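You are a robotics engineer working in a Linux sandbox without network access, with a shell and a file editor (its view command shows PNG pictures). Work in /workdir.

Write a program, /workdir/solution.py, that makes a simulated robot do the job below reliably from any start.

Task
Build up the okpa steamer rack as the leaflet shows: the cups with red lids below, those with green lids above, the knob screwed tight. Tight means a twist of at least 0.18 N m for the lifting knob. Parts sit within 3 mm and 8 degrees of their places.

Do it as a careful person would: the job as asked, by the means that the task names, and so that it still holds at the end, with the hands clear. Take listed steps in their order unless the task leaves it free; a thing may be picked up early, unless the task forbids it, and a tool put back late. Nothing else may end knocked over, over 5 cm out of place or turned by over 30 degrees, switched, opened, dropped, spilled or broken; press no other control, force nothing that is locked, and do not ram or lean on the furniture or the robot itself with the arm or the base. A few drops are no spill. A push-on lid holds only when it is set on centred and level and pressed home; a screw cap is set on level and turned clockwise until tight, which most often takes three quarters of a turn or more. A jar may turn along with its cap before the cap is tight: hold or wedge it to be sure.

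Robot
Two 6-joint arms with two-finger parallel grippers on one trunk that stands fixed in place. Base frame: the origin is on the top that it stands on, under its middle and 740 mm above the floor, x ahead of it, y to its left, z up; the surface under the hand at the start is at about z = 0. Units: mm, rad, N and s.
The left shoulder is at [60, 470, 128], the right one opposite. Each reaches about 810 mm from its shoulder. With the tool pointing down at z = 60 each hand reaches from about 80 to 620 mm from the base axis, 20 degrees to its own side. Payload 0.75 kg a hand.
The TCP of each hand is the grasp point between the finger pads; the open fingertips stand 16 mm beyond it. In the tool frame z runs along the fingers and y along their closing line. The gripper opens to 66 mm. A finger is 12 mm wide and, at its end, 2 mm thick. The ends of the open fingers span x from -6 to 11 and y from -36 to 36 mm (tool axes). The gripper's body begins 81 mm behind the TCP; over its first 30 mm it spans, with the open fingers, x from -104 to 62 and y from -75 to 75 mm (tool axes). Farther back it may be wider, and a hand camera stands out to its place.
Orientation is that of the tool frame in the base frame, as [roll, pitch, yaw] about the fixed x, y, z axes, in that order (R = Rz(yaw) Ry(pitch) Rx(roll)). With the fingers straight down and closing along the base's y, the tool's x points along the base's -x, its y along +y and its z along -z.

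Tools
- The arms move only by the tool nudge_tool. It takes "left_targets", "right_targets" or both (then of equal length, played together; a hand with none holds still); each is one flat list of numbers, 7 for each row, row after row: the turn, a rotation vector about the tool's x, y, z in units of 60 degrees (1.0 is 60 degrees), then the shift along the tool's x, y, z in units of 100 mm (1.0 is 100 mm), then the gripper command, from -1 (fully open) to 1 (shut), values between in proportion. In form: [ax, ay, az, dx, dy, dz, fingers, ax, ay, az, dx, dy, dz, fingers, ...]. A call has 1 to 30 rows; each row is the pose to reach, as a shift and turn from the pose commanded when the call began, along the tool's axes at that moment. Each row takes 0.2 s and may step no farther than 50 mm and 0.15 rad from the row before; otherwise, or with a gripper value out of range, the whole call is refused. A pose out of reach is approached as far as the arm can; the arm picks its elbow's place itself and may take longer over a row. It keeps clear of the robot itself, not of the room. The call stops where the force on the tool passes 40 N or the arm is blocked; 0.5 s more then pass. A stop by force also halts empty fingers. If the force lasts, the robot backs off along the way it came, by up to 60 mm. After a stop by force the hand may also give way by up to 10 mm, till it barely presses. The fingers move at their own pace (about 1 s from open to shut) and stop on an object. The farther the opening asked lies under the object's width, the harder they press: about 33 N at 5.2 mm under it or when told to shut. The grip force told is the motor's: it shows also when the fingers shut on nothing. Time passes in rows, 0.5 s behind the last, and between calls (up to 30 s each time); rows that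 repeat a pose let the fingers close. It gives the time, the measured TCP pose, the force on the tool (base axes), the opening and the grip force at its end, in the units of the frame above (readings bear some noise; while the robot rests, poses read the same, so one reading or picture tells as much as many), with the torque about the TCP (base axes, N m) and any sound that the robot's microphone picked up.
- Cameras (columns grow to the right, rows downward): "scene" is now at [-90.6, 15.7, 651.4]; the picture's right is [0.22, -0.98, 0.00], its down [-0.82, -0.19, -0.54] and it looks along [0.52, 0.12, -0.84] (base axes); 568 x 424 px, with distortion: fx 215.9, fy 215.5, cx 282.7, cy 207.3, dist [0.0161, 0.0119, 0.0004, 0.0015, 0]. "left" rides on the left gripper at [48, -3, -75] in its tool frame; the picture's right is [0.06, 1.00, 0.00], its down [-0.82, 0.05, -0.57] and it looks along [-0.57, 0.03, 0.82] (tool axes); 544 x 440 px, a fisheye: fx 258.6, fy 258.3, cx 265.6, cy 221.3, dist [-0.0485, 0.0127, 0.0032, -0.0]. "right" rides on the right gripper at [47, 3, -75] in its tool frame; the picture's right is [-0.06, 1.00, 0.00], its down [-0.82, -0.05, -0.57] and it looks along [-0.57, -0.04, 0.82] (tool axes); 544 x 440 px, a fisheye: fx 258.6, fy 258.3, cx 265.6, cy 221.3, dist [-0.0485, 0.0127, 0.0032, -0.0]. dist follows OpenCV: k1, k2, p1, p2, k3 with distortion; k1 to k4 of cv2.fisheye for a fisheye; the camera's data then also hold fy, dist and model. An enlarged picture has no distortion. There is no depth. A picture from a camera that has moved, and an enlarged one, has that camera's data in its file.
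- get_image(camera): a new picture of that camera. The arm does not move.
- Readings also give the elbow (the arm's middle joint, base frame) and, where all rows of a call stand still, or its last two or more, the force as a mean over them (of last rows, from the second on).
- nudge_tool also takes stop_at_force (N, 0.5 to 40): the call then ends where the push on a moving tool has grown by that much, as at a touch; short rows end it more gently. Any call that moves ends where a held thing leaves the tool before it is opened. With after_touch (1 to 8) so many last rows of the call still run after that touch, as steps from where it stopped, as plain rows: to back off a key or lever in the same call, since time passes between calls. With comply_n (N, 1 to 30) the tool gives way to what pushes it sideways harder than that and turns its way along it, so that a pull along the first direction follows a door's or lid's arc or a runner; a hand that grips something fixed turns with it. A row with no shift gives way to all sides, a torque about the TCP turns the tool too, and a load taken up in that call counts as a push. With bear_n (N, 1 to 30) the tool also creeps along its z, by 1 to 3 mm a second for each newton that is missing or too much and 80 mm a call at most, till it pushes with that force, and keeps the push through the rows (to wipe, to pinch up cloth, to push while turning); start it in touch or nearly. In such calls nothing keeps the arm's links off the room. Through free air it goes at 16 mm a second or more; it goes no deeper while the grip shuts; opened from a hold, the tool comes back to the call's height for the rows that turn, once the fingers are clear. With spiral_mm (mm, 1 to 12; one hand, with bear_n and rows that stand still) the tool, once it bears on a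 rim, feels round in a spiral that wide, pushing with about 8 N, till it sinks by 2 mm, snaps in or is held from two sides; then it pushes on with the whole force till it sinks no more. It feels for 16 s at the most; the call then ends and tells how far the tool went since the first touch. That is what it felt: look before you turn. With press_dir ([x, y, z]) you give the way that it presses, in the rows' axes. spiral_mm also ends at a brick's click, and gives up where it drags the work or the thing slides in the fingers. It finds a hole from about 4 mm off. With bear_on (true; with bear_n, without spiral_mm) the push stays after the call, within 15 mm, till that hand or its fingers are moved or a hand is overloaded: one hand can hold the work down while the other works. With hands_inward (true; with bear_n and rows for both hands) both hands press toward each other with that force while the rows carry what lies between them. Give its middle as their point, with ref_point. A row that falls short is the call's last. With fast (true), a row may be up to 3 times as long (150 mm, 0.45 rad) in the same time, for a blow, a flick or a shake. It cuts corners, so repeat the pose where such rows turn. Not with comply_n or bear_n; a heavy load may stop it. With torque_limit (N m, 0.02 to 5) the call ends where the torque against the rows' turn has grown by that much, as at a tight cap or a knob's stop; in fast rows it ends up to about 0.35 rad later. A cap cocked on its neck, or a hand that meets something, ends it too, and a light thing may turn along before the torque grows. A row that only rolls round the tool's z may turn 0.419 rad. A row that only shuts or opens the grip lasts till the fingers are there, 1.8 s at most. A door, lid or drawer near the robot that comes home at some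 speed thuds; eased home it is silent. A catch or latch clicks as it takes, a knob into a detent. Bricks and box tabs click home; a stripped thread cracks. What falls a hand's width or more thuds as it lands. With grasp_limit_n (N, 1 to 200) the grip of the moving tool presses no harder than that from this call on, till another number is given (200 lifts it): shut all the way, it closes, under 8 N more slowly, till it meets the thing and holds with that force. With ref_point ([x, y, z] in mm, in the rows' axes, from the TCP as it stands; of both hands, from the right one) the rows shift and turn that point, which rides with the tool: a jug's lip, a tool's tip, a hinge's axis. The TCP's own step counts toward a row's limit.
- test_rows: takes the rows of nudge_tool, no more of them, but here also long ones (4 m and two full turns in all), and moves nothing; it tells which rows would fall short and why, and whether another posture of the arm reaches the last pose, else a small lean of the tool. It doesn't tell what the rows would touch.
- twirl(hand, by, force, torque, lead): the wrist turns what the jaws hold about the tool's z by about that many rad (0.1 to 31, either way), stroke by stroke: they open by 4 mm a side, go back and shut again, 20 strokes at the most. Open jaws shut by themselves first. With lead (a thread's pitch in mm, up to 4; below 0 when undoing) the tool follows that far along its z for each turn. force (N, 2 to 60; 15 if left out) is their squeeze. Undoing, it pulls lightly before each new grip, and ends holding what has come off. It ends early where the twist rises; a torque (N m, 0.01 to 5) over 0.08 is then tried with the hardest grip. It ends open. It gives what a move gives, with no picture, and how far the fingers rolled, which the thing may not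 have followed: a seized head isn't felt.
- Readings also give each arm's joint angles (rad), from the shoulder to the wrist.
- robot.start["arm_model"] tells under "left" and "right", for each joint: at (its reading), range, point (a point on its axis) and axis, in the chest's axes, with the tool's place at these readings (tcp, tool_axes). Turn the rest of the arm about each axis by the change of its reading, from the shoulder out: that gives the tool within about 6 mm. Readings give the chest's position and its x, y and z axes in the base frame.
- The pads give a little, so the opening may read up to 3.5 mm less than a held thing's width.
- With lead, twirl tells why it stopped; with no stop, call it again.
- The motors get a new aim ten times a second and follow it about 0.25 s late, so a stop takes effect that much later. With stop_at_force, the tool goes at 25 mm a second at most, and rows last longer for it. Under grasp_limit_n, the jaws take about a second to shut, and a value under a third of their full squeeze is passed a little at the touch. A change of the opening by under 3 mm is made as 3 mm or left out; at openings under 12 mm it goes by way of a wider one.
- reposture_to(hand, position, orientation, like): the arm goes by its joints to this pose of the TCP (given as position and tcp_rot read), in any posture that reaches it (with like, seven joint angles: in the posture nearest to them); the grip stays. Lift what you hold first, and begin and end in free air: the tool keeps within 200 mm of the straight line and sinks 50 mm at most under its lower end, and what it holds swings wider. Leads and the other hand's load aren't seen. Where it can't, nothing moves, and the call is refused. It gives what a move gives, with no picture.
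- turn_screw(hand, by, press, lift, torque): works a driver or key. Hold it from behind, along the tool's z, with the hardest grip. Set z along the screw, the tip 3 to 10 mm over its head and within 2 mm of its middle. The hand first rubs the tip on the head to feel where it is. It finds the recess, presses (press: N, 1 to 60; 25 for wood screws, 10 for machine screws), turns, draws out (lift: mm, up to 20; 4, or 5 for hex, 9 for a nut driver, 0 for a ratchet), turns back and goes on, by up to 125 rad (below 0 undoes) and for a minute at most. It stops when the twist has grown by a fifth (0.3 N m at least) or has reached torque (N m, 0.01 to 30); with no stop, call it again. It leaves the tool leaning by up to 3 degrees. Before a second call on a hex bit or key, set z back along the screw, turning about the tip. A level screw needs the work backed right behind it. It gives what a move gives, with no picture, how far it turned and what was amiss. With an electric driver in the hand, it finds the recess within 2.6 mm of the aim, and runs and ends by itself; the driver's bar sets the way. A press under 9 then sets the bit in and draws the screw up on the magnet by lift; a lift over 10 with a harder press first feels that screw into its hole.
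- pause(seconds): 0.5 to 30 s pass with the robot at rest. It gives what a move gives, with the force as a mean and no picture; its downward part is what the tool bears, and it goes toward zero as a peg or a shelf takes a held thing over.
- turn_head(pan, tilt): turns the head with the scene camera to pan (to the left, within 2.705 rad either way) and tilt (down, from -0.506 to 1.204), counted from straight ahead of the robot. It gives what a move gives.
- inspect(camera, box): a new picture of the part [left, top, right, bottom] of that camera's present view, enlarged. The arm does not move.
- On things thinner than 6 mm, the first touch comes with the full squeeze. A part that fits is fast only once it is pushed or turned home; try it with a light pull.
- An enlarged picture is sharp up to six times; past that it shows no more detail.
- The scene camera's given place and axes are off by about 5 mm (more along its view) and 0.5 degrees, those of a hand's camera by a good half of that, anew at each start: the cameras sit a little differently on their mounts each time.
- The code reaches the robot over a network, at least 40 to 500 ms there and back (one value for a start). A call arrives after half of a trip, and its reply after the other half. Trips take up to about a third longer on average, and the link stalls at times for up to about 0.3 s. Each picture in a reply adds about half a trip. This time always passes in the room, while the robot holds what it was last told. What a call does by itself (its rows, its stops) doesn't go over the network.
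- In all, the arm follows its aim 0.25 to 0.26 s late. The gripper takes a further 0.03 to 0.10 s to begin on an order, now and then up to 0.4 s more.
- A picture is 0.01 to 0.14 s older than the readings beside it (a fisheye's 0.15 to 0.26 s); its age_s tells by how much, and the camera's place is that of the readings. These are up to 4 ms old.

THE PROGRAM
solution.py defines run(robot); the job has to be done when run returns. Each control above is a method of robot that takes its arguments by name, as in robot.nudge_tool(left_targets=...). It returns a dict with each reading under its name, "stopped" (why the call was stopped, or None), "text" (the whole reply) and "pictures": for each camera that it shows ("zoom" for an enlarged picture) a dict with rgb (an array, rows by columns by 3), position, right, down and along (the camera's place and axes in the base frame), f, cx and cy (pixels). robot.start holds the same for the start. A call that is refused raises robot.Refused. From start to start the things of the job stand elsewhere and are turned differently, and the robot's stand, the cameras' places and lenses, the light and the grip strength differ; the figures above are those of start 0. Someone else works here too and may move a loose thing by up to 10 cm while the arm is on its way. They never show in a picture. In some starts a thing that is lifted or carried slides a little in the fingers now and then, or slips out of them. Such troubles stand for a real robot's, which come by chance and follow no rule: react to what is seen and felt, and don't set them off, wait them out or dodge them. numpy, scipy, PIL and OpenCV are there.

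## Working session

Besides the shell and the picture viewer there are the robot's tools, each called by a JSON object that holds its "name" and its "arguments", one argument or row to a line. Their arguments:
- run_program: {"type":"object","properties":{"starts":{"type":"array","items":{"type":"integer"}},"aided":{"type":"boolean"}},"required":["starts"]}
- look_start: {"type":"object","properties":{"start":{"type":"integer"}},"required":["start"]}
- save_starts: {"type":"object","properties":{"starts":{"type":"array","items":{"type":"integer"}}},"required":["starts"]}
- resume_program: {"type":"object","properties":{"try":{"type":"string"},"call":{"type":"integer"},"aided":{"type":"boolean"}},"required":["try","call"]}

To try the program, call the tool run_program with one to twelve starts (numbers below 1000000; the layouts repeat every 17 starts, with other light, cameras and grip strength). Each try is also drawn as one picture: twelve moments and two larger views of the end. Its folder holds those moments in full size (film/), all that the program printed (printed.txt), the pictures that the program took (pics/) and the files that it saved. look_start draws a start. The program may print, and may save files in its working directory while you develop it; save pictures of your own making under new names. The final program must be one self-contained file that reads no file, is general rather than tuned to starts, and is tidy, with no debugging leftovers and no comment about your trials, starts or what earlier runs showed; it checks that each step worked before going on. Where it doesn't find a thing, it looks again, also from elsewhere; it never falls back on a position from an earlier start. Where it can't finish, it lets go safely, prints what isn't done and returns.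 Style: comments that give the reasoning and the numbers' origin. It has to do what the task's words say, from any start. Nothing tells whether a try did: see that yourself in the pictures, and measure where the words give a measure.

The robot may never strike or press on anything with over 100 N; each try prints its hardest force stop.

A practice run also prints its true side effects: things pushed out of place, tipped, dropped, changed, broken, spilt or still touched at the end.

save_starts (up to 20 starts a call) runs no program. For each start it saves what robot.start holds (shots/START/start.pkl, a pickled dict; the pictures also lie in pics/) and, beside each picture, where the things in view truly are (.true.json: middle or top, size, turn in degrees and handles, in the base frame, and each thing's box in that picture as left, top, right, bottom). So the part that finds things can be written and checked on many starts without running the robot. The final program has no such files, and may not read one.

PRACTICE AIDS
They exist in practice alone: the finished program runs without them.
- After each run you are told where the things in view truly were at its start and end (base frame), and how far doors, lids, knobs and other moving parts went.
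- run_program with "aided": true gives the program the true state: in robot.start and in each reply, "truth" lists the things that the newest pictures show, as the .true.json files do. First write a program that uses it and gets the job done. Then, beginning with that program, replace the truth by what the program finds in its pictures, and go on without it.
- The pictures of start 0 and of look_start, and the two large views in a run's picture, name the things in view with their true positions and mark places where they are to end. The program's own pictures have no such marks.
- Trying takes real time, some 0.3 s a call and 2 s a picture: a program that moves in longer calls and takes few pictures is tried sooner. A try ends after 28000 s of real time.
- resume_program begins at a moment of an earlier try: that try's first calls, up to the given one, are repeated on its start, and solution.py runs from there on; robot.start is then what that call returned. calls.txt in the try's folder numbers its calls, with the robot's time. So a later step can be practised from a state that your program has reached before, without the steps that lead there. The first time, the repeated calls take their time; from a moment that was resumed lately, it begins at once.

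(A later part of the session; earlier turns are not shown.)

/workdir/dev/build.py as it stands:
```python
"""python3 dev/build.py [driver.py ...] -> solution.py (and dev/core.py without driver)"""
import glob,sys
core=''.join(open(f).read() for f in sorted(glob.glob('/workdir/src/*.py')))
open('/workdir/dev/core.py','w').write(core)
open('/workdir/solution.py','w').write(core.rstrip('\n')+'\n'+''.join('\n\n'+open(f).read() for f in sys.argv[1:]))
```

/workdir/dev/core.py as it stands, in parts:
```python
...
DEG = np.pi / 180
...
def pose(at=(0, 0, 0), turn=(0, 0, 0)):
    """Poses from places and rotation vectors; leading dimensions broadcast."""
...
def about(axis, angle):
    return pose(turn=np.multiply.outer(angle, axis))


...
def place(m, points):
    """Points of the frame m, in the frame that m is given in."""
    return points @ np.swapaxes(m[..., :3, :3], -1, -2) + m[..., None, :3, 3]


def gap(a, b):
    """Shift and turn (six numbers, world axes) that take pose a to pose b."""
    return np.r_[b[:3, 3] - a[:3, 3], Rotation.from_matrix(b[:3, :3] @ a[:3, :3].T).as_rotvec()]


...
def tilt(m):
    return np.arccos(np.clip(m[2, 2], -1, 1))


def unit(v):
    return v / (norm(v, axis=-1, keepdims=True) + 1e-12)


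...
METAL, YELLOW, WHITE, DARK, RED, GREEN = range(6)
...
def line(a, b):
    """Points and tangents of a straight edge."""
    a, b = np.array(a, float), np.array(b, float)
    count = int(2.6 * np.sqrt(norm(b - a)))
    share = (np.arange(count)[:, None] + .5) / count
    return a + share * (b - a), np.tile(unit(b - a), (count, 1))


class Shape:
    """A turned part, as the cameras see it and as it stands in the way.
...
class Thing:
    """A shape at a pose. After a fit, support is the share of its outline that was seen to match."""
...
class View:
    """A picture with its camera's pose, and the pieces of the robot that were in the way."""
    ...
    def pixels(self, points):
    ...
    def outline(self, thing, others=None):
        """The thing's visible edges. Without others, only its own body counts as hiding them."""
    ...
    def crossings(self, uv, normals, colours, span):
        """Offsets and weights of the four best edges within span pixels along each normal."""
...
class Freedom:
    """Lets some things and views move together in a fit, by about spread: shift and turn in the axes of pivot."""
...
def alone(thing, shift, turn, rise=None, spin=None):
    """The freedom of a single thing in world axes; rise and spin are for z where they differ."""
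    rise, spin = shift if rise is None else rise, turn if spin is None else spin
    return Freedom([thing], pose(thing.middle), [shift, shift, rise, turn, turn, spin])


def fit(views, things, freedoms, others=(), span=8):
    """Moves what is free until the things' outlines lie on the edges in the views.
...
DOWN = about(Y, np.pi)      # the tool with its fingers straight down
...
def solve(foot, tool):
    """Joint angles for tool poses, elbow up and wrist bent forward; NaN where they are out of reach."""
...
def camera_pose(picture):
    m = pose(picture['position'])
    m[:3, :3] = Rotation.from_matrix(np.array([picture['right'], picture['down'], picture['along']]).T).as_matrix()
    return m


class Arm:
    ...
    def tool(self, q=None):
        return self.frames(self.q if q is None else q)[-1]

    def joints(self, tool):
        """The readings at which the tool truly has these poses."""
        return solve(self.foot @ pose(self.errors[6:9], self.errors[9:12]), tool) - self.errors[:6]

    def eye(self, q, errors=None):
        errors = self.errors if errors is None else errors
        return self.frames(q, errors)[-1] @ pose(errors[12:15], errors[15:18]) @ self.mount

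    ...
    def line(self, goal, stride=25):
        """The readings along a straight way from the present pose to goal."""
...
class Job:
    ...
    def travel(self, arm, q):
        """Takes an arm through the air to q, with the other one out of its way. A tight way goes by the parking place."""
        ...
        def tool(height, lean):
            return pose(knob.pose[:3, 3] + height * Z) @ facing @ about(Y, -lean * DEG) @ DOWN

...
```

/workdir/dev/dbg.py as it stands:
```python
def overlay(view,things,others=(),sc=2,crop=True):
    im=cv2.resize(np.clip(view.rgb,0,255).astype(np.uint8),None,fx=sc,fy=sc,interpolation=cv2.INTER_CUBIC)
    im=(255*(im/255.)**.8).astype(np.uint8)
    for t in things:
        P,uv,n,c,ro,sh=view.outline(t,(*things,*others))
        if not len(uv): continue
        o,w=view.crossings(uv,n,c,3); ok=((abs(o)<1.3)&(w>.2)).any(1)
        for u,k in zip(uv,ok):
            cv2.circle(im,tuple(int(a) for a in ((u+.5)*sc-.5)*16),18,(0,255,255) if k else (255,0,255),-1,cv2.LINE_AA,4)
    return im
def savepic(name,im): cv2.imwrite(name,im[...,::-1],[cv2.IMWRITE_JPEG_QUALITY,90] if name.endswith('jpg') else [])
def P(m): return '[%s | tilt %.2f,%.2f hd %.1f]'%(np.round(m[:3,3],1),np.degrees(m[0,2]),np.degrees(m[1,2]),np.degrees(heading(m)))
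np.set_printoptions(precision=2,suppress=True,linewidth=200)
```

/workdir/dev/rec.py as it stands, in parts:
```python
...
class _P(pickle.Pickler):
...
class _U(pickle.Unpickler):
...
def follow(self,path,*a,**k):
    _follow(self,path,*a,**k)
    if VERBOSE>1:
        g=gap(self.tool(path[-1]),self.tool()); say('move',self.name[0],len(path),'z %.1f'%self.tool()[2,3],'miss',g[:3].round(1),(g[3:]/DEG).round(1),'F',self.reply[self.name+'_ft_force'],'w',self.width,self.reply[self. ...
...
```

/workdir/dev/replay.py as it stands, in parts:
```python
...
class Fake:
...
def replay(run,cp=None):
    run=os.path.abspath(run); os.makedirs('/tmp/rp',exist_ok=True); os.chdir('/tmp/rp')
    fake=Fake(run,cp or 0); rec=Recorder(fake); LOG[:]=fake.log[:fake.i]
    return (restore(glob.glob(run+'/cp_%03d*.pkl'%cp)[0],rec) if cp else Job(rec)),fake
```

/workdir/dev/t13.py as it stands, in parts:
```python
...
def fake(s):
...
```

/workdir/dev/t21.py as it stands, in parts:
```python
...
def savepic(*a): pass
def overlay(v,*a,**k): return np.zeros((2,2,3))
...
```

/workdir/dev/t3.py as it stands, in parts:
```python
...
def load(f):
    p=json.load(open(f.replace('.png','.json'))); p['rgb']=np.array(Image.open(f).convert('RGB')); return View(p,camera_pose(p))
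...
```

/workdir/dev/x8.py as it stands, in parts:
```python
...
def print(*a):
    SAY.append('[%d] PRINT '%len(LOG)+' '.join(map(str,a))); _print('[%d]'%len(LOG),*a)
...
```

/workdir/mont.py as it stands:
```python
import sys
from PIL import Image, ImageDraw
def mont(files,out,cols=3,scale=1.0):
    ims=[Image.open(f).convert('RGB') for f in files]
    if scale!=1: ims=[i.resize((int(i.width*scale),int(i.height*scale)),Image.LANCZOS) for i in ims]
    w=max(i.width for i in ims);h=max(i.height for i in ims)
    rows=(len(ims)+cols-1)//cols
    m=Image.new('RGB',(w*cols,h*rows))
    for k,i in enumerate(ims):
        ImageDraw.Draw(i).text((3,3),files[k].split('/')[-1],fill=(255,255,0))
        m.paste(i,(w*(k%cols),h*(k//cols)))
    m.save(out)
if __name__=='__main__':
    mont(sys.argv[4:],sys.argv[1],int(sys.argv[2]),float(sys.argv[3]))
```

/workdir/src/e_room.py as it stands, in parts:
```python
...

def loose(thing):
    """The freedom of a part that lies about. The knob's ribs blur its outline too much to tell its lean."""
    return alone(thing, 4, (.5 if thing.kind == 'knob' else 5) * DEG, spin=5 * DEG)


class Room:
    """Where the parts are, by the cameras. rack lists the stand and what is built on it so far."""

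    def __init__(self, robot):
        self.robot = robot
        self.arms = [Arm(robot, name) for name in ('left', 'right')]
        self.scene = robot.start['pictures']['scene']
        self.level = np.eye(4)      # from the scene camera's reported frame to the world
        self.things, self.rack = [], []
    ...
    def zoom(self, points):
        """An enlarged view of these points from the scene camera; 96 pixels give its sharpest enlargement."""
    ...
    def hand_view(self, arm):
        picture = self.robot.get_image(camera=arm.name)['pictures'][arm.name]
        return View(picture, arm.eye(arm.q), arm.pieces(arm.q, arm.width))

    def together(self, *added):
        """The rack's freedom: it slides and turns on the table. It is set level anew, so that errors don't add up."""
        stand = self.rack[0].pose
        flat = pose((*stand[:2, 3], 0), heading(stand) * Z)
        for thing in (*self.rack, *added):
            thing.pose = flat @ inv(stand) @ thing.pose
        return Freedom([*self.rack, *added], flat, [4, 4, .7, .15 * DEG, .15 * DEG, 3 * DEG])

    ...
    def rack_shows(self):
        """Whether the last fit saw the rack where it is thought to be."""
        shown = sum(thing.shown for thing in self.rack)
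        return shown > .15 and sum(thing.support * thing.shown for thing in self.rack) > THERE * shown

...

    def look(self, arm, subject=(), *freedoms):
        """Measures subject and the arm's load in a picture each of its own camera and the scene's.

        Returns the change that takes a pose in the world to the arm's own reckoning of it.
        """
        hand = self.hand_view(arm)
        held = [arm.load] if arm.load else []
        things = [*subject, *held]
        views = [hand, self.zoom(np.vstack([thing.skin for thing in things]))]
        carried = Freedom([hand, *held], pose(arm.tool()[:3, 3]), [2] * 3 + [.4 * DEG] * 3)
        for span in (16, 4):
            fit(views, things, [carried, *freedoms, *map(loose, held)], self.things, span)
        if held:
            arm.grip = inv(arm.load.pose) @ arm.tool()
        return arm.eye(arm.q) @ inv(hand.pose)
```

```bash
cd /workdir && sleep 60; ls /tmp/cases; cat > dev/t23.py <<'E'
"""evaluate look strategies on dumped cases"""
import sys
exec(open('/workdir/dev/replay.py').read())
Room.look=_look
def say(*a): pass
def load_state(b):
    u=_U(io.BytesIO(b)); u.robot=None; return u.load()
def frame(fake,things):
    T=[x for r in [fake.start]+[l[2] for l in fake.log[:100]] for x in r.get('truth') or [] if any(k in x['name'] for k in('cup','tier')) and 'board' not in x['name']]
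    C=np.array([x['centre'] for x in T]); a=np.array([t.middle for t in things if t.kind not in('stand','knob','sleeve')]); b=np.array([C[norm(C-p,axis=1).argmin()] for p in a])
    x=least_squares(lambda x:(place(pose(x[:3],x[3:]),a)-b).ravel(),np.zeros(6),loss='soft_l1').x
    return pose(x[:3],x[3:])
def run_case(s,verbose=True,only=None):
    run='/workdir/runs/015_start%s'%s; fake=Fake(run); cases=pickle.load(open('/tmp/cases/%s.pkl'%s,'rb')); out=[]
    room=Room(fake); W=frame(fake,load_state(cases[0]['state'])[0]); shadow=None; prev=None
    for c in cases:
        if c['part'] is None: continue
        room.things,room.rack,room.level,arms=load_state(c['state'])
        for a,v in zip(room.arms,arms): vars(a).update(v)
        arm=room.arms[c['arm']]; part=room.things[c['part']]; fake.i=c['i']
        step={'take':'lift' if c['held'] else 'take2' if prev and prev[0]=='take1' and c['i']-prev[1]<=4 else 'take1','sight':'sight' ,'put_in':'placed','put_down':'sight' if c['held'] else 'down'}[c['caller']]
        if step=='take2': part.pose=shadow
        if step=='sight' and prev[0] in('lift','sight'): arm.grip=shadow; part.pose=arm.tool()@inv(shadow)
        prev=step,c['i']
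        if only and not only[0]<=c['i']+2<=only[1]: shadow=arm.grip if c['held'] else part.pose; continue
        t=time.process_time(); d=NEW(room,arm,part,step,c['rack']); t=time.process_time()-t
        shadow=arm.grip if c['held'] else part.pose
        if only:
            ims=[overlay(v,LAST['things'],LAST['others'],1) for v in LAST['views']]; H=max(i.shape[0] for i in ims); savepic('/tmp/new_%03d.jpg'%fake.i,np.hstack([np.pad(i,((0,H-i.shape[0]),(0,0),(0,0))) for i in ims]))
        T=(fake.log[c['i']][2].get('truth') or [])+(fake.log[c['i']+1][2].get('truth') or [])
        key={'red cup':'red okpa','green cup':'green okpa'}.get(part.kind,part.kind)
        def err(m):
            mid=place(W@m,part.shape.height/2*Z)[0]; C=[x for x in T if key in x['name']]
            if not C: return np.full(4,np.nan)
            x=min(C,key=lambda x:norm(x['centre']-mid)); tl=np.degrees(tilt(m)); tt=x['tilt']
            return np.r_[mid-x['centre'],min(tl-tt,180-tl-tt,key=abs)]
        eo,en=err(c['old'][0]),err(part.pose); out.append((s,c['i']+2,step,part.kind,c['old'][1],part.support,*eo,*en,t))
        if verbose and (only or max(norm(eo[:3]),norm(en[:3]))>3.2 or max(abs(eo[3]),abs(en[3]))>3 or part.support<.75): print(s,c['i']+2,step,part.kind,'old %.2f'%c['old'][1],eo.round(1),'new %.2f'%part.support,en.round(1),getattr(part,'why',''),flush=True)
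    return out
def NEW(room,arm,part,step,rack):
    return room.look(arm,part,{'take1':3,'take2':.7,'lift':2,'sight':.5,'placed':1,'down':2}[step],rack)
if __name__=='__main__':
    if len(sys.argv)==4 and int(sys.argv[2])>50: run_case(sys.argv[1],only=(int(sys.argv[2]),int(sys.argv[3])))
    else:
      for s in sys.argv[1:]:
        o=run_case(s); pickle.dump(o,open('/tmp/cases/res%s.pkl'%s,'wb'))
E
python3 - <<'E'
import re
p='/workdir/src/e_room.py'; s=open(p).read()
a=s.index("    def look(self, arm, subject")
s=s[:a]+'''    def look(self, arm, part=None, doubt=.5, rack=False):
        """Measures a part, the rack or both, in a picture each of the arm's own camera and the scene's.

        The part is expected within doubt (mm and degrees) of where it was. Given more freedom, its outline
        may settle on other edges, so a wider search counts only if it fits clearly better.
        Returns the change that takes a pose in the world to the arm's own reckoning of it.
        """
        hand = self.hand_view(arm)
        parts = [part] if part else []
        things = self.rack * rack + parts
        views = [hand, self.zoom(np.vstack([thing.skin for thing in things]))]
        held = part is not None and part is arm.load
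        freedoms = [Freedom([hand] + parts * held, pose(arm.tool()[:3, 3]), [2] * 3 + [.4 * DEG] * 3)]
        freedoms += [self.together(*parts * (not held))] if rack else []
        start = {member: member.pose for member in (hand, *things)}
        if held:
            jumps = [arm.tool() @ pose(*step) @ inv(arm.tool()) for sign in (-1, 1)
                     for step in ((sign * 6 * X,), (sign * 6 * Z,), (0 * X, sign * 12 * DEG * Y))]
        else:
            jumps = [pose(sign * 6 * axis) for sign in (-1, 1) for axis in (X, Y, Z)]
        best = -1, None
        for handicap, jump, spread in [(0, np.eye(4), doubt), (.06, np.eye(4), 4)] + [(.1, jump, 2) for jump in jumps]:
            if best[0] > 1 - handicap:
                break
            for member, at in start.items():
                member.pose = at
            for thing in parts:
                thing.pose = jump @ thing.pose
            own = [gripped(thing, arm.tool(), spread) if held else loose(thing, spread) for thing in parts]
            fit(views, things, freedoms + own, self.things, 16)
            score = np.mean([support(group) for group in (self.rack * rack, parts) if group]) 
            score = (part.support if part else 1) - handicap - (rack and not self.rack_shows())
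            if score > best[0]:
                if part: part.why = handicap, gap(np.eye(4), jump).round(1)
                best = score, {member: dict(vars(member)) for member in start}
        for member, state in best[1].items():
            vars(member).update(state)
        if held:
            arm.grip = inv(part.pose) @ arm.tool()
        return arm.eye(arm.q) @ inv(hand.pose)


'''
s=s.replace("            score = np.mean([support(group) for group in (self.rack * rack, parts) if group]) \n","").replace("best = -1, None","best = -np.inf, None")
a=s.index("def loose(thing)"); b=s.index("class Room")
s=s[:a]+'''def loose(thing, spread=4):
    """The freedom of a part that lies about, in mm and degrees. The knob's ribs blur its outline too much to tell its lean."""
    return alone(thing, spread, (.5 if thing.kind == 'knob' else spread) * DEG, spin=spread * DEG)


def gripped(thing, tool, spread):
    """The freedom of a part in the fingers: it slides along the pads and swings between them."""
    swing, tight = .5 if thing.kind == 'knob' else 1.5 * spread, min(spread, 1)
    return Freedom([thing], tool, [spread, tight, spread, tight * DEG, swing * DEG, tight * DEG])


'''+s[b:]
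open(p,'w').write(s)
E
python3 dev/build.py; (timeout 570 python3 dev/t23.py 34 35 36 > /tmp/a.txt 2>&1 &) ; timeout 500 python3 dev/t23.py 37 38 39; cat /tmp/a.txt
```

```text
34.pkl
35.pkl
36.pkl
37.pkl
38.pkl
39.pkl
37 145 down green cup old 1.00 [ 0.5 -0.1  0.1  3.9] new 1.00 [-0.5 -0.4 -0.   0.5] (0, array([0., 0., 0., 0., 0., 0.]))
37 339 lift sleeve old 0.89 [-2.6 -1.4  1.3  0.1] new 0.91 [-1.5 -0.9  0.1  0.2] (0, array([0., 0., 0., 0., 0., 0.]))
37 343 sight sleeve old 0.95 [-4.  -0.4  1.9 -2. ] new 0.90 [-0.6 -0.4  0.5 -0.1] (0, array([0., 0., 0., 0., 0., 0.]))
37 347 sight sleeve old 0.85 [-5.1 -1.   2.3 -0.4] new 0.95 [-0.1 -0.   0.2 -1.3] (0.1, array([-3.2, -0.9, -5. ,  0. ,  0. ,  0. ]))
37 354 sight sleeve old 0.92 [-7.4 -3.3  2.9 -2.8] new 0.95 [-0.3 -1.2 -0.2 -1.1] (0, array([0., 0., 0., 0., 0., 0.]))
37 361 sight sleeve old 0.89 [-10.8  -4.6   4.7   1.5] new 0.87 [-1.1 -1.2  0.  -0.5] (0, array([0., 0., 0., 0., 0., 0.]))
37 430 take1 green cup old 0.99 [ 0.6 -0.1  0.4  4.5] new 1.00 [-0.8 -0.5  0.7  0.5] (0, array([0., 0., 0., 0., 0., 0.]))
37 433 take2 green cup old 0.99 [ 0.4 -0.3  0.2  3.5] new 0.99 [-0.7 -0.5  0.7  0.5] (0, array([0., 0., 0., 0., 0., 0.]))
37 454 take1 green cup old 1.00 [1.1 0.3 0.1 3.5] new 1.00 [ 1.   0.4 -0.1  3. ] (0, array([0., 0., 0., 0., 0., 0.]))
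37 462 lift green cup old 0.98 [ 0.6  0.3 -0.7  3.2] new 0.98 [ 0.6  0.3 -0.7  3.1] (0, array([0., 0., 0., 0., 0., 0.]))
37 536 lift knob old 1.00 [-2.2  1.5  2.   1. ] new 1.00 [-1.8  1.6  1.9  1. ] (0, array([0., 0., 0., 0., 0., 0.]))
37 540 sight knob old 0.95 [-2.  -3.  -0.2 -1.3] new 0.95 [-1.8 -2.6 -0.  -1.4] (0, array([0., 0., 0., 0., 0., 0.]))
37 544 sight knob old 0.78 [-2.5 -2.3 -1.2 -1.2] new 0.78 [-2.4 -2.8 -1.4 -1.3] (0, array([0., 0., 0., 0., 0., 0.]))
37 548 sight knob old 0.87 [-2.2 -2.6 -0.3 -1.1] new 0.80 [-2.  -2.9  0.  -1.6] (0.06, array([0., 0., 0., 0., 0., 0.]))
37 553 sight knob old 0.89 [-1.4 -2.9 -0.5  0.2] new 0.79 [-1.4 -3.9 -0.5 -0.7] (0, array([0., 0., 0., 0., 0., 0.]))
37 560 sight knob old 0.89 [-1.9 -2.7 -0.5  0.1] new 0.90 [-1.7 -3.2 -0.1 -0.1] (0.06, array([0., 0., 0., 0., 0., 0.]))
37 568 sight knob old 0.86 [-1.7 -2.8 -0.7  0.2] new 0.85 [-1.6 -3.7 -0.6 -0.2] (0, array([0., 0., 0., 0., 0., 0.]))
37 576 sight knob old 0.87 [-2.3 -2.6 -0.6  1.8] new 0.78 [-2.1 -2.8 -0.2  0.6] (0.06, array([0., 0., 0., 0., 0., 0.]))
38 376 lift green cup old 0.98 [ 2.3 -2.6  0.3  0.7] new 0.96 [ 1.2 -2.4 -0.5  0.8] (0, array([0., 0., 0., 0., 0., 0.]))
38 395 take2 green cup old 0.84 [ 4.  -1.2 -6.6  6.9] new 0.91 [ 0.1  0.3 -0.1  0.3] (0, array([0., 0., 0., 0., 0., 0.]))
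38 400 lift green cup old 0.71 [  6.3  -1.5 -13.2   8.2] new 0.95 [ 0.8  0.5 -2.5  0.3] (0.1, array([-21. ,   2.4,  29.9,   0. ,   0.2,  -0. ]))
38 404 sight green cup old 0.55 [-0.5  5.4 -8.4 -4.8] new 0.92 [-0.   0.1 -1.1 -0. ] (0, array([0., 0., 0., 0., 0., 0.]))
38 420 sight green cup old 0.58 [ -1.5   6.3  -7.7 -10.6] new 0.92 [-0.9 -0.1 -0.5 -0. ] (0, array([0., 0., 0., 0., 0., 0.]))
38 436 sight green cup old 0.56 [ -2.2   6.   -8.5 -10.4] new 0.94 [-0.9 -0.3 -0.6  0.3] (0, array([0., 0., 0., 0., 0., 0.]))
38 452 sight green cup old 0.54 [ -1.8   7.1  -9.1 -10.2] new 0.92 [-0.2 -0.1 -0.5 -0.1] (0, array([0., 0., 0., 0., 0., 0.]))
38 468 sight green cup old 0.56 [ -1.8   6.7  -8.5 -11.6] new 0.92 [-0.7 -0.1 -0.3 -0.5] (0, array([0., 0., 0., 0., 0., 0.]))
38 484 sight green cup old 0.54 [ -2.5   7.9  -9.9 -11.5] new 0.93 [-0.8  0.2 -1.  -0.1] (0, array([0., 0., 0., 0., 0., 0.]))
38 500 sight green cup old 0.53 [ -2.5   7.2  -9.9 -11.6] new 0.92 [-0.9  0.4 -0.9  0.1] (0, array([0., 0., 0., 0., 0., 0.]))
38 516 sight green cup old 0.55 [ -1.3   9.   -9.4 -11.5] new 0.93 [ 0.   0.2 -0.3  0.3] (0, array([0., 0., 0., 0., 0., 0.]))
38 532 sight green cup old 0.54 [ -2.1   8.7 -10.2 -12.7] new 0.93 [-0.1 -0.  -0.5 -0.4] (0, array([0., 0., 0., 0., 0., 0.]))
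39 419 sight green cup old 0.82 [ 5.1 -1.5 -5.4  4.2] new 0.85 [ 2.3 -1.8 -2.2  0.9] (0, array([0., 0., 0., 0., 0., 0.]))
39 422 sight green cup old 0.83 [ 2.9 -0.8 -4.1 -3.5] new 0.86 [ 1.9 -1.2 -2.4 -1.2] (0, array([0., 0., 0., 0., 0., 0.]))
39 497 sight knob old 0.64 [-0.  -2.2  1.2 -0.2] new 0.78 [-0.1 -1.2 -1.2 11. ] (0.1, array([ 11.6, -41.9,  -9.1,  -0.2,  -0.1,  -0. ]))
39 513 sight knob old 0.78 [-0.8 -1.7  0.6 -0.5] new 0.84 [-0.2 -1.7 -1.1 10.2] (0, array([0., 0., 0., 0., 0., 0.]))
39 517 sight knob old 0.77 [-0.5 -2.5  0.8 -0.7] new 0.80 [-0.1 -1.9 -1.2  8.5] (0, array([0., 0., 0., 0., 0., 0.]))
39 520 sight knob old 0.84 [-0.4 -1.7  0.2 -1.2] new 0.84 [-0.3 -1.  -1.7  8.5] (0, array([0., 0., 0., 0., 0., 0.]))
39 526 sight knob old 0.81 [-1.  -1.7  0.1 -1. ] new 0.81 [-0.6 -1.4 -1.5  8.4] (0, array([0., 0., 0., 0., 0., 0.]))
39 531 sight knob old 0.80 [-1.4 -2.   0.8 -1.6] new 0.78 [-0.9 -1.9 -0.7  9. ] (0, array([0., 0., 0., 0., 0., 0.]))
39 534 sight knob old 0.81 [-1.1 -1.7  0.6 -1.3] new 0.80 [-0.6 -1.7 -1.   9.2] (0, array([0., 0., 0., 0., 0., 0.]))
39 542 sight knob old 0.81 [-1.1 -2.3  0.6  1.1] new 0.73 [-0.8 -1.5 -1.8 10.7] (0, array([0., 0., 0., 0., 0., 0.]))
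39 550 sight knob old 0.80 [-0.7 -1.8 -0.2 -1.3] new 0.80 [-0.6 -1.5 -1.6  9.2] (0.06, array([0., 0., 0., 0., 0., 0.]))
39 558 sight knob old 0.77 [-0.5 -2.6  1.3 -2.5] new 0.75 [-0.1 -2.2 -0.6  7.9] (0, array([0., 0., 0., 0., 0., 0.]))
34 125 lift red cup old 0.95 [ 1.8 -0.7 -3.5  2.2] new 0.90 [-0.3  0.2 -1.5 -0.1] (0, array([0., 0., 0., 0., 0., 0.]))
34 201 lift red cup old 1.00 [-0.8 -2.9  1.5  0.1] new 1.00 [-0.6 -2.6  1.2  0.1] (0, array([0., 0., 0., 0., 0., 0.]))
34 245 take1 sleeve old 0.93 [-1.8 -0.5  1.5  0.5] new 0.94 [-2.4 -0.6  2.1  0.5] (0, array([0., 0., 0., 0., 0., 0.]))
34 248 take2 sleeve old 0.23 [-36.8 -58.4   0.5   7.9] new 0.23 [-39.5 -57.1   2.3   0.5] (0, array([0., 0., 0., 0., 0., 0.]))
34 285 sight sleeve old 0.79 [-1.2 -0.8  0.5 -0.5] new 0.73 [-1.5 -0.8  0.9 -0.3] (0, array([0., 0., 0., 0., 0., 0.]))
34 504 take1 knob old 0.96 [-3.1 -1.2  1.9  0.4] new 0.95 [-3.4 -1.3  2.3  0.4] (0, array([0., 0., 0., 0., 0., 0.]))
34 507 take2 knob old 0.97 [-1.3 -3.9  1.1  0.3] new 0.98 [-3.2 -1.5  2.1  0.3] (0, array([0., 0., 0., 0., 0., 0.]))
34 556 placed knob old 0.90 [-1.6 -4.   1.1  0.1] new 0.91 [-1.1 -2.   0.3  0.1] (0, array([0., 0., 0., 0., 0., 0.]))
35 163 sight red cup old 0.89 [ 2.7 -0.5 -2.  -2.6] new 0.90 [ 2.8 -0.5 -1.6 -2.4] (0, array([0., 0., 0., 0., 0., 0.]))
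35 447 lift knob old 0.78 [ 0.5  0.8 -0.6 -0.7] new 0.87 [ 1.   1.6 -0.9 10.4] (0.1, array([  7.2, -28.6, -50.5,  -0.2,  -0.1,   0. ]))
35 451 sight knob old 0.73 [ 1.5 -1.1 -0.5  0.5] new 0.84 [ 1.8 -0.6 -2.2 11.1] (0, array([0., 0., 0., 0., 0., 0.]))
35 455 sight knob old 0.68 [ 1.5 -1.3 -0.5 -0.4] new 0.81 [ 1.2 -0.3 -2.6  9.7] (0.06, array([0., 0., 0., 0., 0., 0.]))
35 472 sight knob old 0.73 [ 0.9  0.1 -0.9 -0.4] new 0.83 [ 1.1  0.2 -2.6 10.1] (0.06, array([0., 0., 0., 0., 0., 0.]))
35 476 sight knob old 0.71 [ 1.1 -1.  -0.7 -0.3] new 0.81 [ 1.   0.1 -2.8  9.5] (0.06, array([0., 0., 0., 0., 0., 0.]))
35 482 sight knob old 0.74 [ 0.5 -1.  -0.8 -0.1] new 0.84 [ 0.5  0.1 -3.1  9.4] (0.06, array([0., 0., 0., 0., 0., 0.]))
35 489 sight knob old 0.78 [ 0.8 -0.9 -1.2 -1.2] new 0.87 [ 0.8 -0.6 -3.1  8.3] (0.06, array([0., 0., 0., 0., 0., 0.]))
36 305 lift green cup old 0.93 [ 1.8 -0.9 -3.   3.1] new 0.88 [ 1.2 -0.4 -1.8  1.5] (0, array([0., 0., 0., 0., 0., 0.]))
36 309 sight green cup old 0.90 [ 2.4 -0.2 -4.6 -2.3] new 0.86 [ 1.2 -0.3 -2.9 -0.7] (0, array([0., 0., 0., 0., 0., 0.]))
36 312 sight green cup old 0.77 [ 4.2  1.5 -4.6 -2.2] new 0.86 [ 0.6 -0.8 -0.9  0.6] (0.1, array([-4.2, -2.8,  3.2,  0. , -0. ,  0. ]))
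36 359 sight green cup old 0.72 [-1.3 -0.4 -3.8  1.4] new 0.70 [-0.5 -0.3 -2.5  1.2] (0, array([0., 0., 0., 0., 0., 0.]))
```

```bash
cd /workdir && python3 - <<'E'
import pickle,glob,cv2,numpy as np,sys
sys.path.insert(0,'dev')
exec(open('/workdir/dev/replay.py').read())
ims=[]
for s,i in ((35,447),(35,451),(39,497),(37,544),(36,309),(39,419)):
    run='/workdir/runs/015_start%d'%s; f=Fake(run)
    c=[k for k in f.byc if k[0]==i-2][0]
    a=cv2.imread(f.byc[c]); b=cv2.imread(run+'/look_%03d.jpg'%i)[:440,:544]
    a=(255*(a/255.)**.6).astype(np.uint8)
    box=(slice(110,290),slice(180,360)) if s in(35,37) or i==497 else (slice(60,330),slice(135,405))
    ims.append(np.vstack([cv2.resize(x[box],(300,300),interpolation=cv2.INTER_CUBIC) for x in (a,b)]))
cv2.imwrite('/tmp/m.jpg',np.hstack(ims))
print([ (x['name'],x['size']) for x in f.log[5][2]['truth']] if f.log[5][2].get('truth') else [ (x['name'],x['size']) for x in f.start['truth']])
E
```

```text
Traceback (most recent call last):
  File "<stdin>", line 13, in <module>
KeyError: 'size'
```

View /tmp/m.jpg

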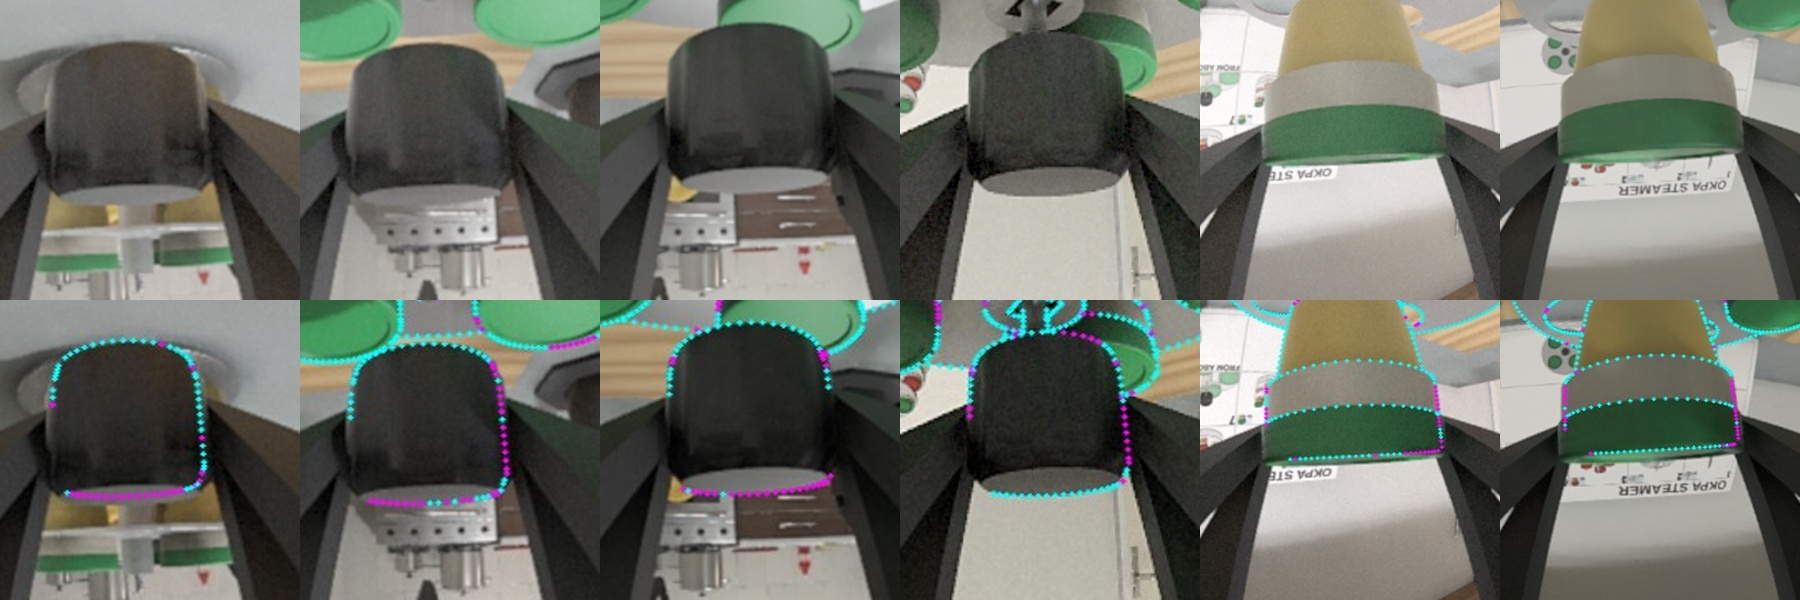

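```bash
cd /workdir && python3 - <<'E'
import glob,json
for f in sorted(glob.glob('runs/00[2-7]*/pics/*zoom*.json')):
    if 'true' in f: continue
    d=json.load(open(f))
    if d['position'][2]<500: print(f,[round(x) for x in d['position']],round(d['f']),end=' ; ')
E
ls runs/004_start6/pics | head -20; python3 -c "
import json;d=json.load(open('/workdir/shots/0/pics/000_scene.true.json'));print([t for t in d['things'] if 'knob' in t['name'] or 'sleeve' in t['name']])"
```

```text
runs/003_start2/pics/053_zoom.json [262, 111, 286] 752 ; runs/003_start2/pics/056_zoom.json [263, 110, 259] 1025 ; runs/005_start3/pics/007_zoom.json [375, 260, 209] 543 ; runs/005_start3/pics/010_zoom.json [375, 260, 208] 1025 ; runs/005_start3/pics/016_zoom.json [250, 216, 243] 1185 ; runs/005_start3/pics/021_zoom.json [231, 240, 153] 1120 ; runs/005_start3/pics/024_zoom.json [231, 240, 153] 304 ; runs/005_start3/pics/051_zoom.json [362, -98, 171] 1051 ; 000_left.json
000_left.png
000_right.json
000_right.png
000_scene.json
000_scene.png
001_scene.json
001_scene.png
007_left.json
007_left.png
011_left.json
011_left.png
015_left.json
015_left.png
018_left.json
018_left.png
023_left.json
023_left.png
027_left.json
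027_left.png
[{'name': 'spacer sleeve', 'centre': [473.0, 154.0, 20.0], 'size': [26.0, 26.0, 40.0], 'yaw': 31.0, 'tilt': 0, 'foot_top_z': [0.0, 40.0], 'box': [276, 161, 284, 173]}, {'name': 'lifting knob', 'centre': [484.0, 76.0, 14.0], 'size': [36.0, 34.0, 28.0], 'yaw': 10.0, 'tilt': 0, 'foot_top_z': [0.0, 28.0], 'box': [296, 165, 305, 175]}]
```

```bash
cd /workdir && python3 mont.py /tmp/m.jpg 3 0.8 runs/005_start3/pics/051_zoom.png runs/003_start2/pics/053_zoom.png runs/003_start2/pics/056_zoom.png; python3 - <<'E'
import cv2,numpy as np
a=cv2.imread('/tmp/m.jpg'); cv2.imwrite('/tmp/m.jpg',(255*(a/255.)**.55).astype(np.uint8))
E
```

```text
(no output)
```

View /tmp/m.jpg

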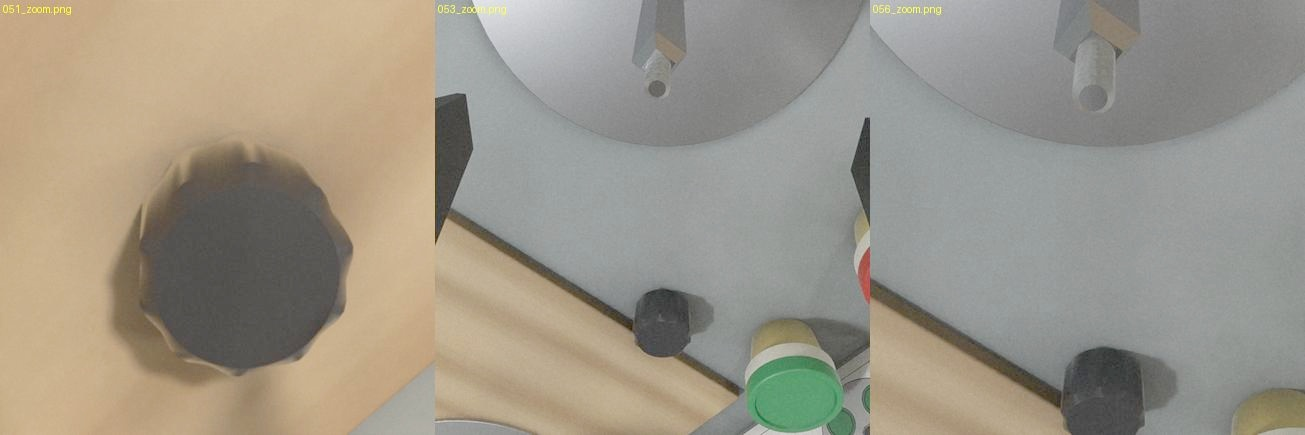

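```bash
cd /workdir && cat > dev/x10.py <<'E'
RESUME='/workdir/runs/015_start37/cp_587.pkl'
Room.look=_look
def tighten(self):
    room=self.room; knob=room.rack[-1]; arm=room.arms[1]; out=[]
    ahead=(knob.pose-arm.foot)[:2,3]
    def tool(h,lean,yaw=0): return pose(knob.pose[:3,3]+(22+h)*Z,(np.arctan2(ahead[1],ahead[0])+yaw*DEG)*Z)@about(Y,-lean*DEG)@DOWN
    arm.opening=66
    def snap():
        v=room.hand_view(arm); uv=v.pixels(knob.skin); c=(uv.min(0)+uv.max(0))/2; s=np.ptp(uv,axis=0).max()/2+14
        p=self.robot.inspect(camera=arm.name,box=[int(c[0]-s*1.2),int(c[1]-s),int(c[0]+s*1.2),int(c[1]+s)])['pictures']['zoom']
        raw=self.robot.get_image(camera=arm.name)['pictures'][arm.name]
        out.append((v,p,inv(camera_pose(raw))@camera_pose(p),room.zoom(np.vstack([t.skin for t in room.rack]))))
    for h,lean,yaw in ((25,45,0),(4,45,0),(8,55,0),(8,45,20),(4,35,-15)):
        try: arm.follow(arm.line(tool(h,lean,yaw),10)); snap()
        except Trouble as e: print(e)
    arm.follow(arm.line(tool(40,45),10))
    arm=room.arms[0]; ahead=(knob.pose-arm.foot)[:2,3]; arm.opening=66
    self.travel(arm,arm.joints(tool(40,10)))
    for h,lean,yaw in ((10,0,0),(4,15,0),(4,30,0),(4,45,0),(4,45,20)):
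        try: arm.follow(arm.line(tool(h,lean,yaw),10)); snap()
        except Trouble as e: print(e)
    arm.follow(arm.line(tool(40,30),10))
    with open('snaps.pkl','wb') as f: _P(f).dump((room.rack,[(dict(rgb=v.rgb,f=v.focal[0],fy=v.focal[1],cx=v.centre[0],cy=v.centre[1],model=v.model,dist=v.dist),v.pose,v.blockers,p,rel) for v,p,rel,z in out]))
    self.tight=True
Job.tighten=tighten
E
python3 dev/build.py dev/dbg.py dev/rec.py dev/x8.py dev/x10.py
```

```text
(no output)
```

{"name": "resume_program", "arguments": {
  "try": "015_start37",
  "call": 587,
  "aided": true
}}

```text
start 37: the program ran to its end; ended at 863 s after 73 calls; force stops 0; side effects: none; picture: runs/017_start37/film.png
truly, at the start (base frame, mm): steamer stand middle [311.0, 136.0, 80.0], turned 25.0 degrees; steamer tier middle [418.0, 490.0, 24.0], turned -90.0 degrees; red okpa cup middle [211.0, 587.0, 35.0], turned 1.0 degrees; red okpa cup middle [259.0, -102.0, 35.0], turned -155.0 degrees; red okpa cup middle [101.0, 317.0, 26.0], turned -3.0 degrees; red okpa cup middle [489.0, 88.0, 26.0], turned 173.0 degrees; steamer tier middle [443.0, -281.0, 24.0], turned 174.0 degrees; green okpa cup middle [132.0, -242.0, 26.0], turned 129.0 degrees; green okpa cup middle [213.0, 450.0, 35.0], turned 58.0 degrees; green okpa cup middle [103.0, -23.0, 26.0], turned 113.0 degrees; green okpa cup middle [373.0, 270.0, 25.0], turned -179.0 degrees; spacer sleeve middle [426.0, 279.0, 13.0], turned 0.0 degrees; lifting knob middle [393.0, -60.0, 23.0], turned 149.0 degrees; right cup board middle [360.0, -150.0, 5.0], turned -90.0 degrees; steamer leaflet middle [639.0, 170.0, 133.0], turned -89.0 degrees; left cup board middle [360.0, 450.0, 5.0], turned -90.0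 degrees
truly, at the end (base frame, mm): steamer stand middle [322.0, 142.0, 80.0], turned 24.0 degrees; steamer tier middle [322.0, 142.0, 60.0], turned -153.0 degrees; red okpa cup middle [266.0, 161.0, 44.0], turned -126.0 degrees; red okpa cup middle [304.0, 85.0, 44.0], turned -161.0 degrees; red okpa cup middle [378.0, 124.0, 44.0], turned 95.0 degrees; steamer tier middle [322.0, 142.0, 130.0], turned -65.0 degrees; green okpa cup middle [377.0, 123.0, 114.0], turned 88.0 degrees; green okpa cup middle [301.0, 87.0, 114.0], turned 3.0 degrees; green okpa cup middle [266.0, 161.0, 114.0], turned 141.0 degrees; green okpa cup middle [341.0, 197.0, 114.0], turned 147.0 degrees; lifting knob middle [322.0, 142.0, 165.0], turned -152.0 degrees; left cup board middle [360.0, 450.0, 5.0], turned -90.0 degrees; yellow t-shirt middle [300.0, 744.0, 35.0], its own corners (two of the hem, then the upper outer ends) [[295.0, 663.0, 2.0], [277.0, 739.0, 1.0], [398.0, 760.0, 1.0], [227.0, 683.0, 3.0]], the middle of its top edge [353.0, 836.0, 2.0], 17% lying open; right cup board middle [360.0, -150.0, 5.0], turned -90.0 degrees
[73] The rack is built and its knob is tight.
[73] real 141 cpu 5
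```

```bash
cd /workdir && cat > dev/t24.py <<'E'
exec(open('/workdir/dev/replay.py').read())
u=_U(open('/workdir/runs/017_start37/snaps.pkl','rb')); u.robot=None; rack,S=u.load()
ims=[];VS=[]
for raw,at,bl,p,rel in S:
    v=View(raw,at,bl); z=View(p,at@rel,bl)
    for span in (16,4): fit([v,z],rack[:-1],[Freedom([v,z],pose(at[:3,3]),[3]*3+[.5*DEG]*3)],rack,span)
    e=place(inv(rack[0].pose),z.pose[:3,3])[0]
    print(e.round(1),'elev %.0f'%np.degrees(np.arctan2(e[2]-165,norm(e[:2]))),[round(float(t.support),2) for t in rack[:-1] if t.shown>.1])
    im=overlay(z,[rack[-1],rack[0]],rack,1); ims.append(cv2.resize((255*(im/255.)**.7).astype(np.uint8),(400,int(400*im.shape[0]/im.shape[1])))[:325]); VS.append(z)
savepic('/tmp/m.jpg',np.vstack([np.hstack(ims[:5]),np.hstack(ims[5:10])]))
E
python3 dev/t24.py
```

```text
[-70.7 -56.  217. ] elev 30 [0.9, 0.93, 0.81, 0.49, 0.81]
[-71.  -56.2 197.4] elev 20 [0.89, 0.79, 0.78, 0.38, 0.71]
[-72.3 -57.8 183.5] elev 11 [0.89, 0.87, 0.8, 0.46, 0.65]
[-46.4 -77.5 200.8] elev 22 [0.86, 0.66, 0.75, 0.32, 0.87]
[-76.9 -33.9 211.1] elev 29 [0.93, 0.73, 0.85, 0.41, 0.76]
[-14.5  43.9 260.4] elev 64 [0.91, 0.87, 0.78, 0.69, 0.48]
[-19.9  63.  239.7] elev 49 [0.73, 0.92, 0.84, 0.72, 0.69]
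[-22.4  76.4 219.7] elev 34 [0.49, 0.85, 1.0, 0.71, 0.64]
[-25.1  85.1 198.4] elev 21 [0.49, 0.83, 1.0, 0.7, 0.78]
[-53.3  71.2 198. ] elev 20 [0.54, 0.81, 0.97, 0.82, 0.55]
```

View /tmp/m.jpg

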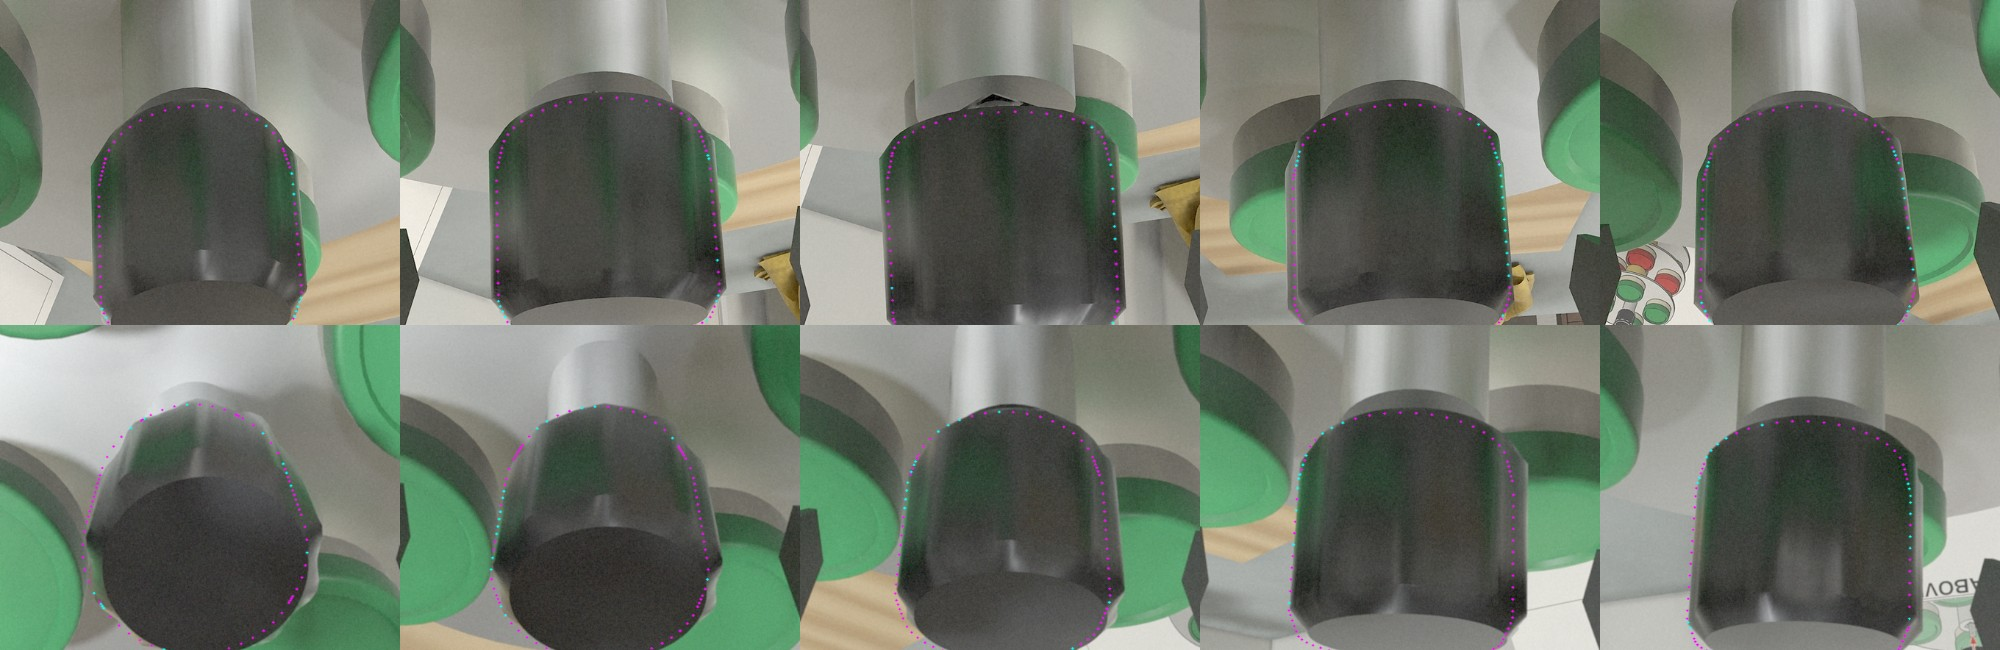

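```bash
cd /workdir && cat >> dev/t24.py <<'E'
def shape(x,H=28):
    rb,z1,R,z2,rt=x
    return Shape([[(0,0,WHITE),(rb,0,WHITE),(R,z1,WHITE),(R,z2,WHITE),(rt,H,METAL),(0,H,METAL)]],rough=.1)
x=np.array([15.5,4,17.6,24,15.]); K=[Thing(shape(x),rack[-1].pose@pose(-.5*Z)) for z in VS]
use=[0,1,2,3,4,7,8,9]
for it,span in enumerate((12,8,6,5,4,4,4)):
    A=[];b=[]
    for n,i in enumerate(use):
        z,k=VS[i],K[i]; k.shape=shape(x)
        o=z.outline(k,[]); off,w=z.crossings(o.uv,o.normals,o.colours,span); j=(w*np.exp(-.5*(off/span*1.5)**2)).argmax(1); r=np.arange(len(j)); off,w=off[r,j],w[r,j]
        L=place(inv(k.pose),o.points); rad=unit(L*(1,1,0))@k.pose[:3,:3].T; up=k.pose[:3,2]
        pull=np.stack([((z.pixels(o.points+.01*a)-o.uv)*o.normals).sum(1)/.01 for a in (X,Y,Z)],1)
        pr,pz=(pull*rad).sum(1),pull@up; zs=[0,x[1],x[3],28]; hat=np.array([np.interp(L[:,2],zs,e) for e in np.eye(4)])
        J=np.zeros((len(off),5+3*len(use))); J[:,0]=pr*hat[0]; J[:,1]=pz*hat[1]; J[:,2]=pr*(hat[1]+hat[2]); J[:,3]=pz*hat[2]; J[:,4]=pr*hat[3]; J[:,5+3*n:8+3*n]=pull
        ww=np.sqrt(w/(1+(off/span*3)**2))*np.where(hat[0]+hat[3]>.99,1,.4); A.append(J*ww[:,None]); b.append(off*ww)
    A=np.vstack(A); b=np.concatenate(b); d=np.linalg.solve(A.T@A+np.eye(A.shape[1])*3,A.T@b); x+=d[:5]
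    for n,i in enumerate(use): K[i].pose=pose(d[5+3*n:8+3*n])@K[i].pose
    print(x.round(2),np.std(b).round(2))
for i in use: print(i,(inv(rack[0].pose)@K[i].pose)[:3,3].round(2),'along ray %.2f'%(unit(K[i].middle-VS[i].pose[:3,3])@(K[i].pose-rack[-1].pose)[:3,3]))
ims=[cv2.resize(overlay(VS[i],[K[i]],[],1),(480,400)) for i in use]
savepic('/tmp/m.jpg',np.vstack([np.hstack(ims[:4]),np.hstack(ims[4:])]))
E
python3 dev/t24.py | tail -15
```

```text
[15.73  3.98 17.49 24.1  14.83] 1.73
[16.06  3.73 17.56 24.12 14.88] 0.92
[16.28  3.61 17.64 24.15 14.94] 0.62
[16.41  3.54 17.69 24.18 14.96] 0.46
[16.47  3.53 17.72 24.21 14.97] 0.37
[16.48  3.55 17.73 24.24 14.98] 0.36
[16.5   3.57 17.73 24.31 14.98] 0.36
0 [  0.49   0.1  150.07] along ray 0.86
1 [  0.64   0.35 150.12] along ray 0.98
2 [  0.55   0.37 150.26] along ray 0.79
3 [  0.35   0.35 150.28] along ray 0.71
4 [  0.71   0.27 150.09] along ray 1.11
7 [  1.46  -0.42 150.09] along ray 1.20
8 [  1.39  -0.65 150.01] along ray 1.32
9 [  1.26   0.14 150.17] along ray 0.91
```

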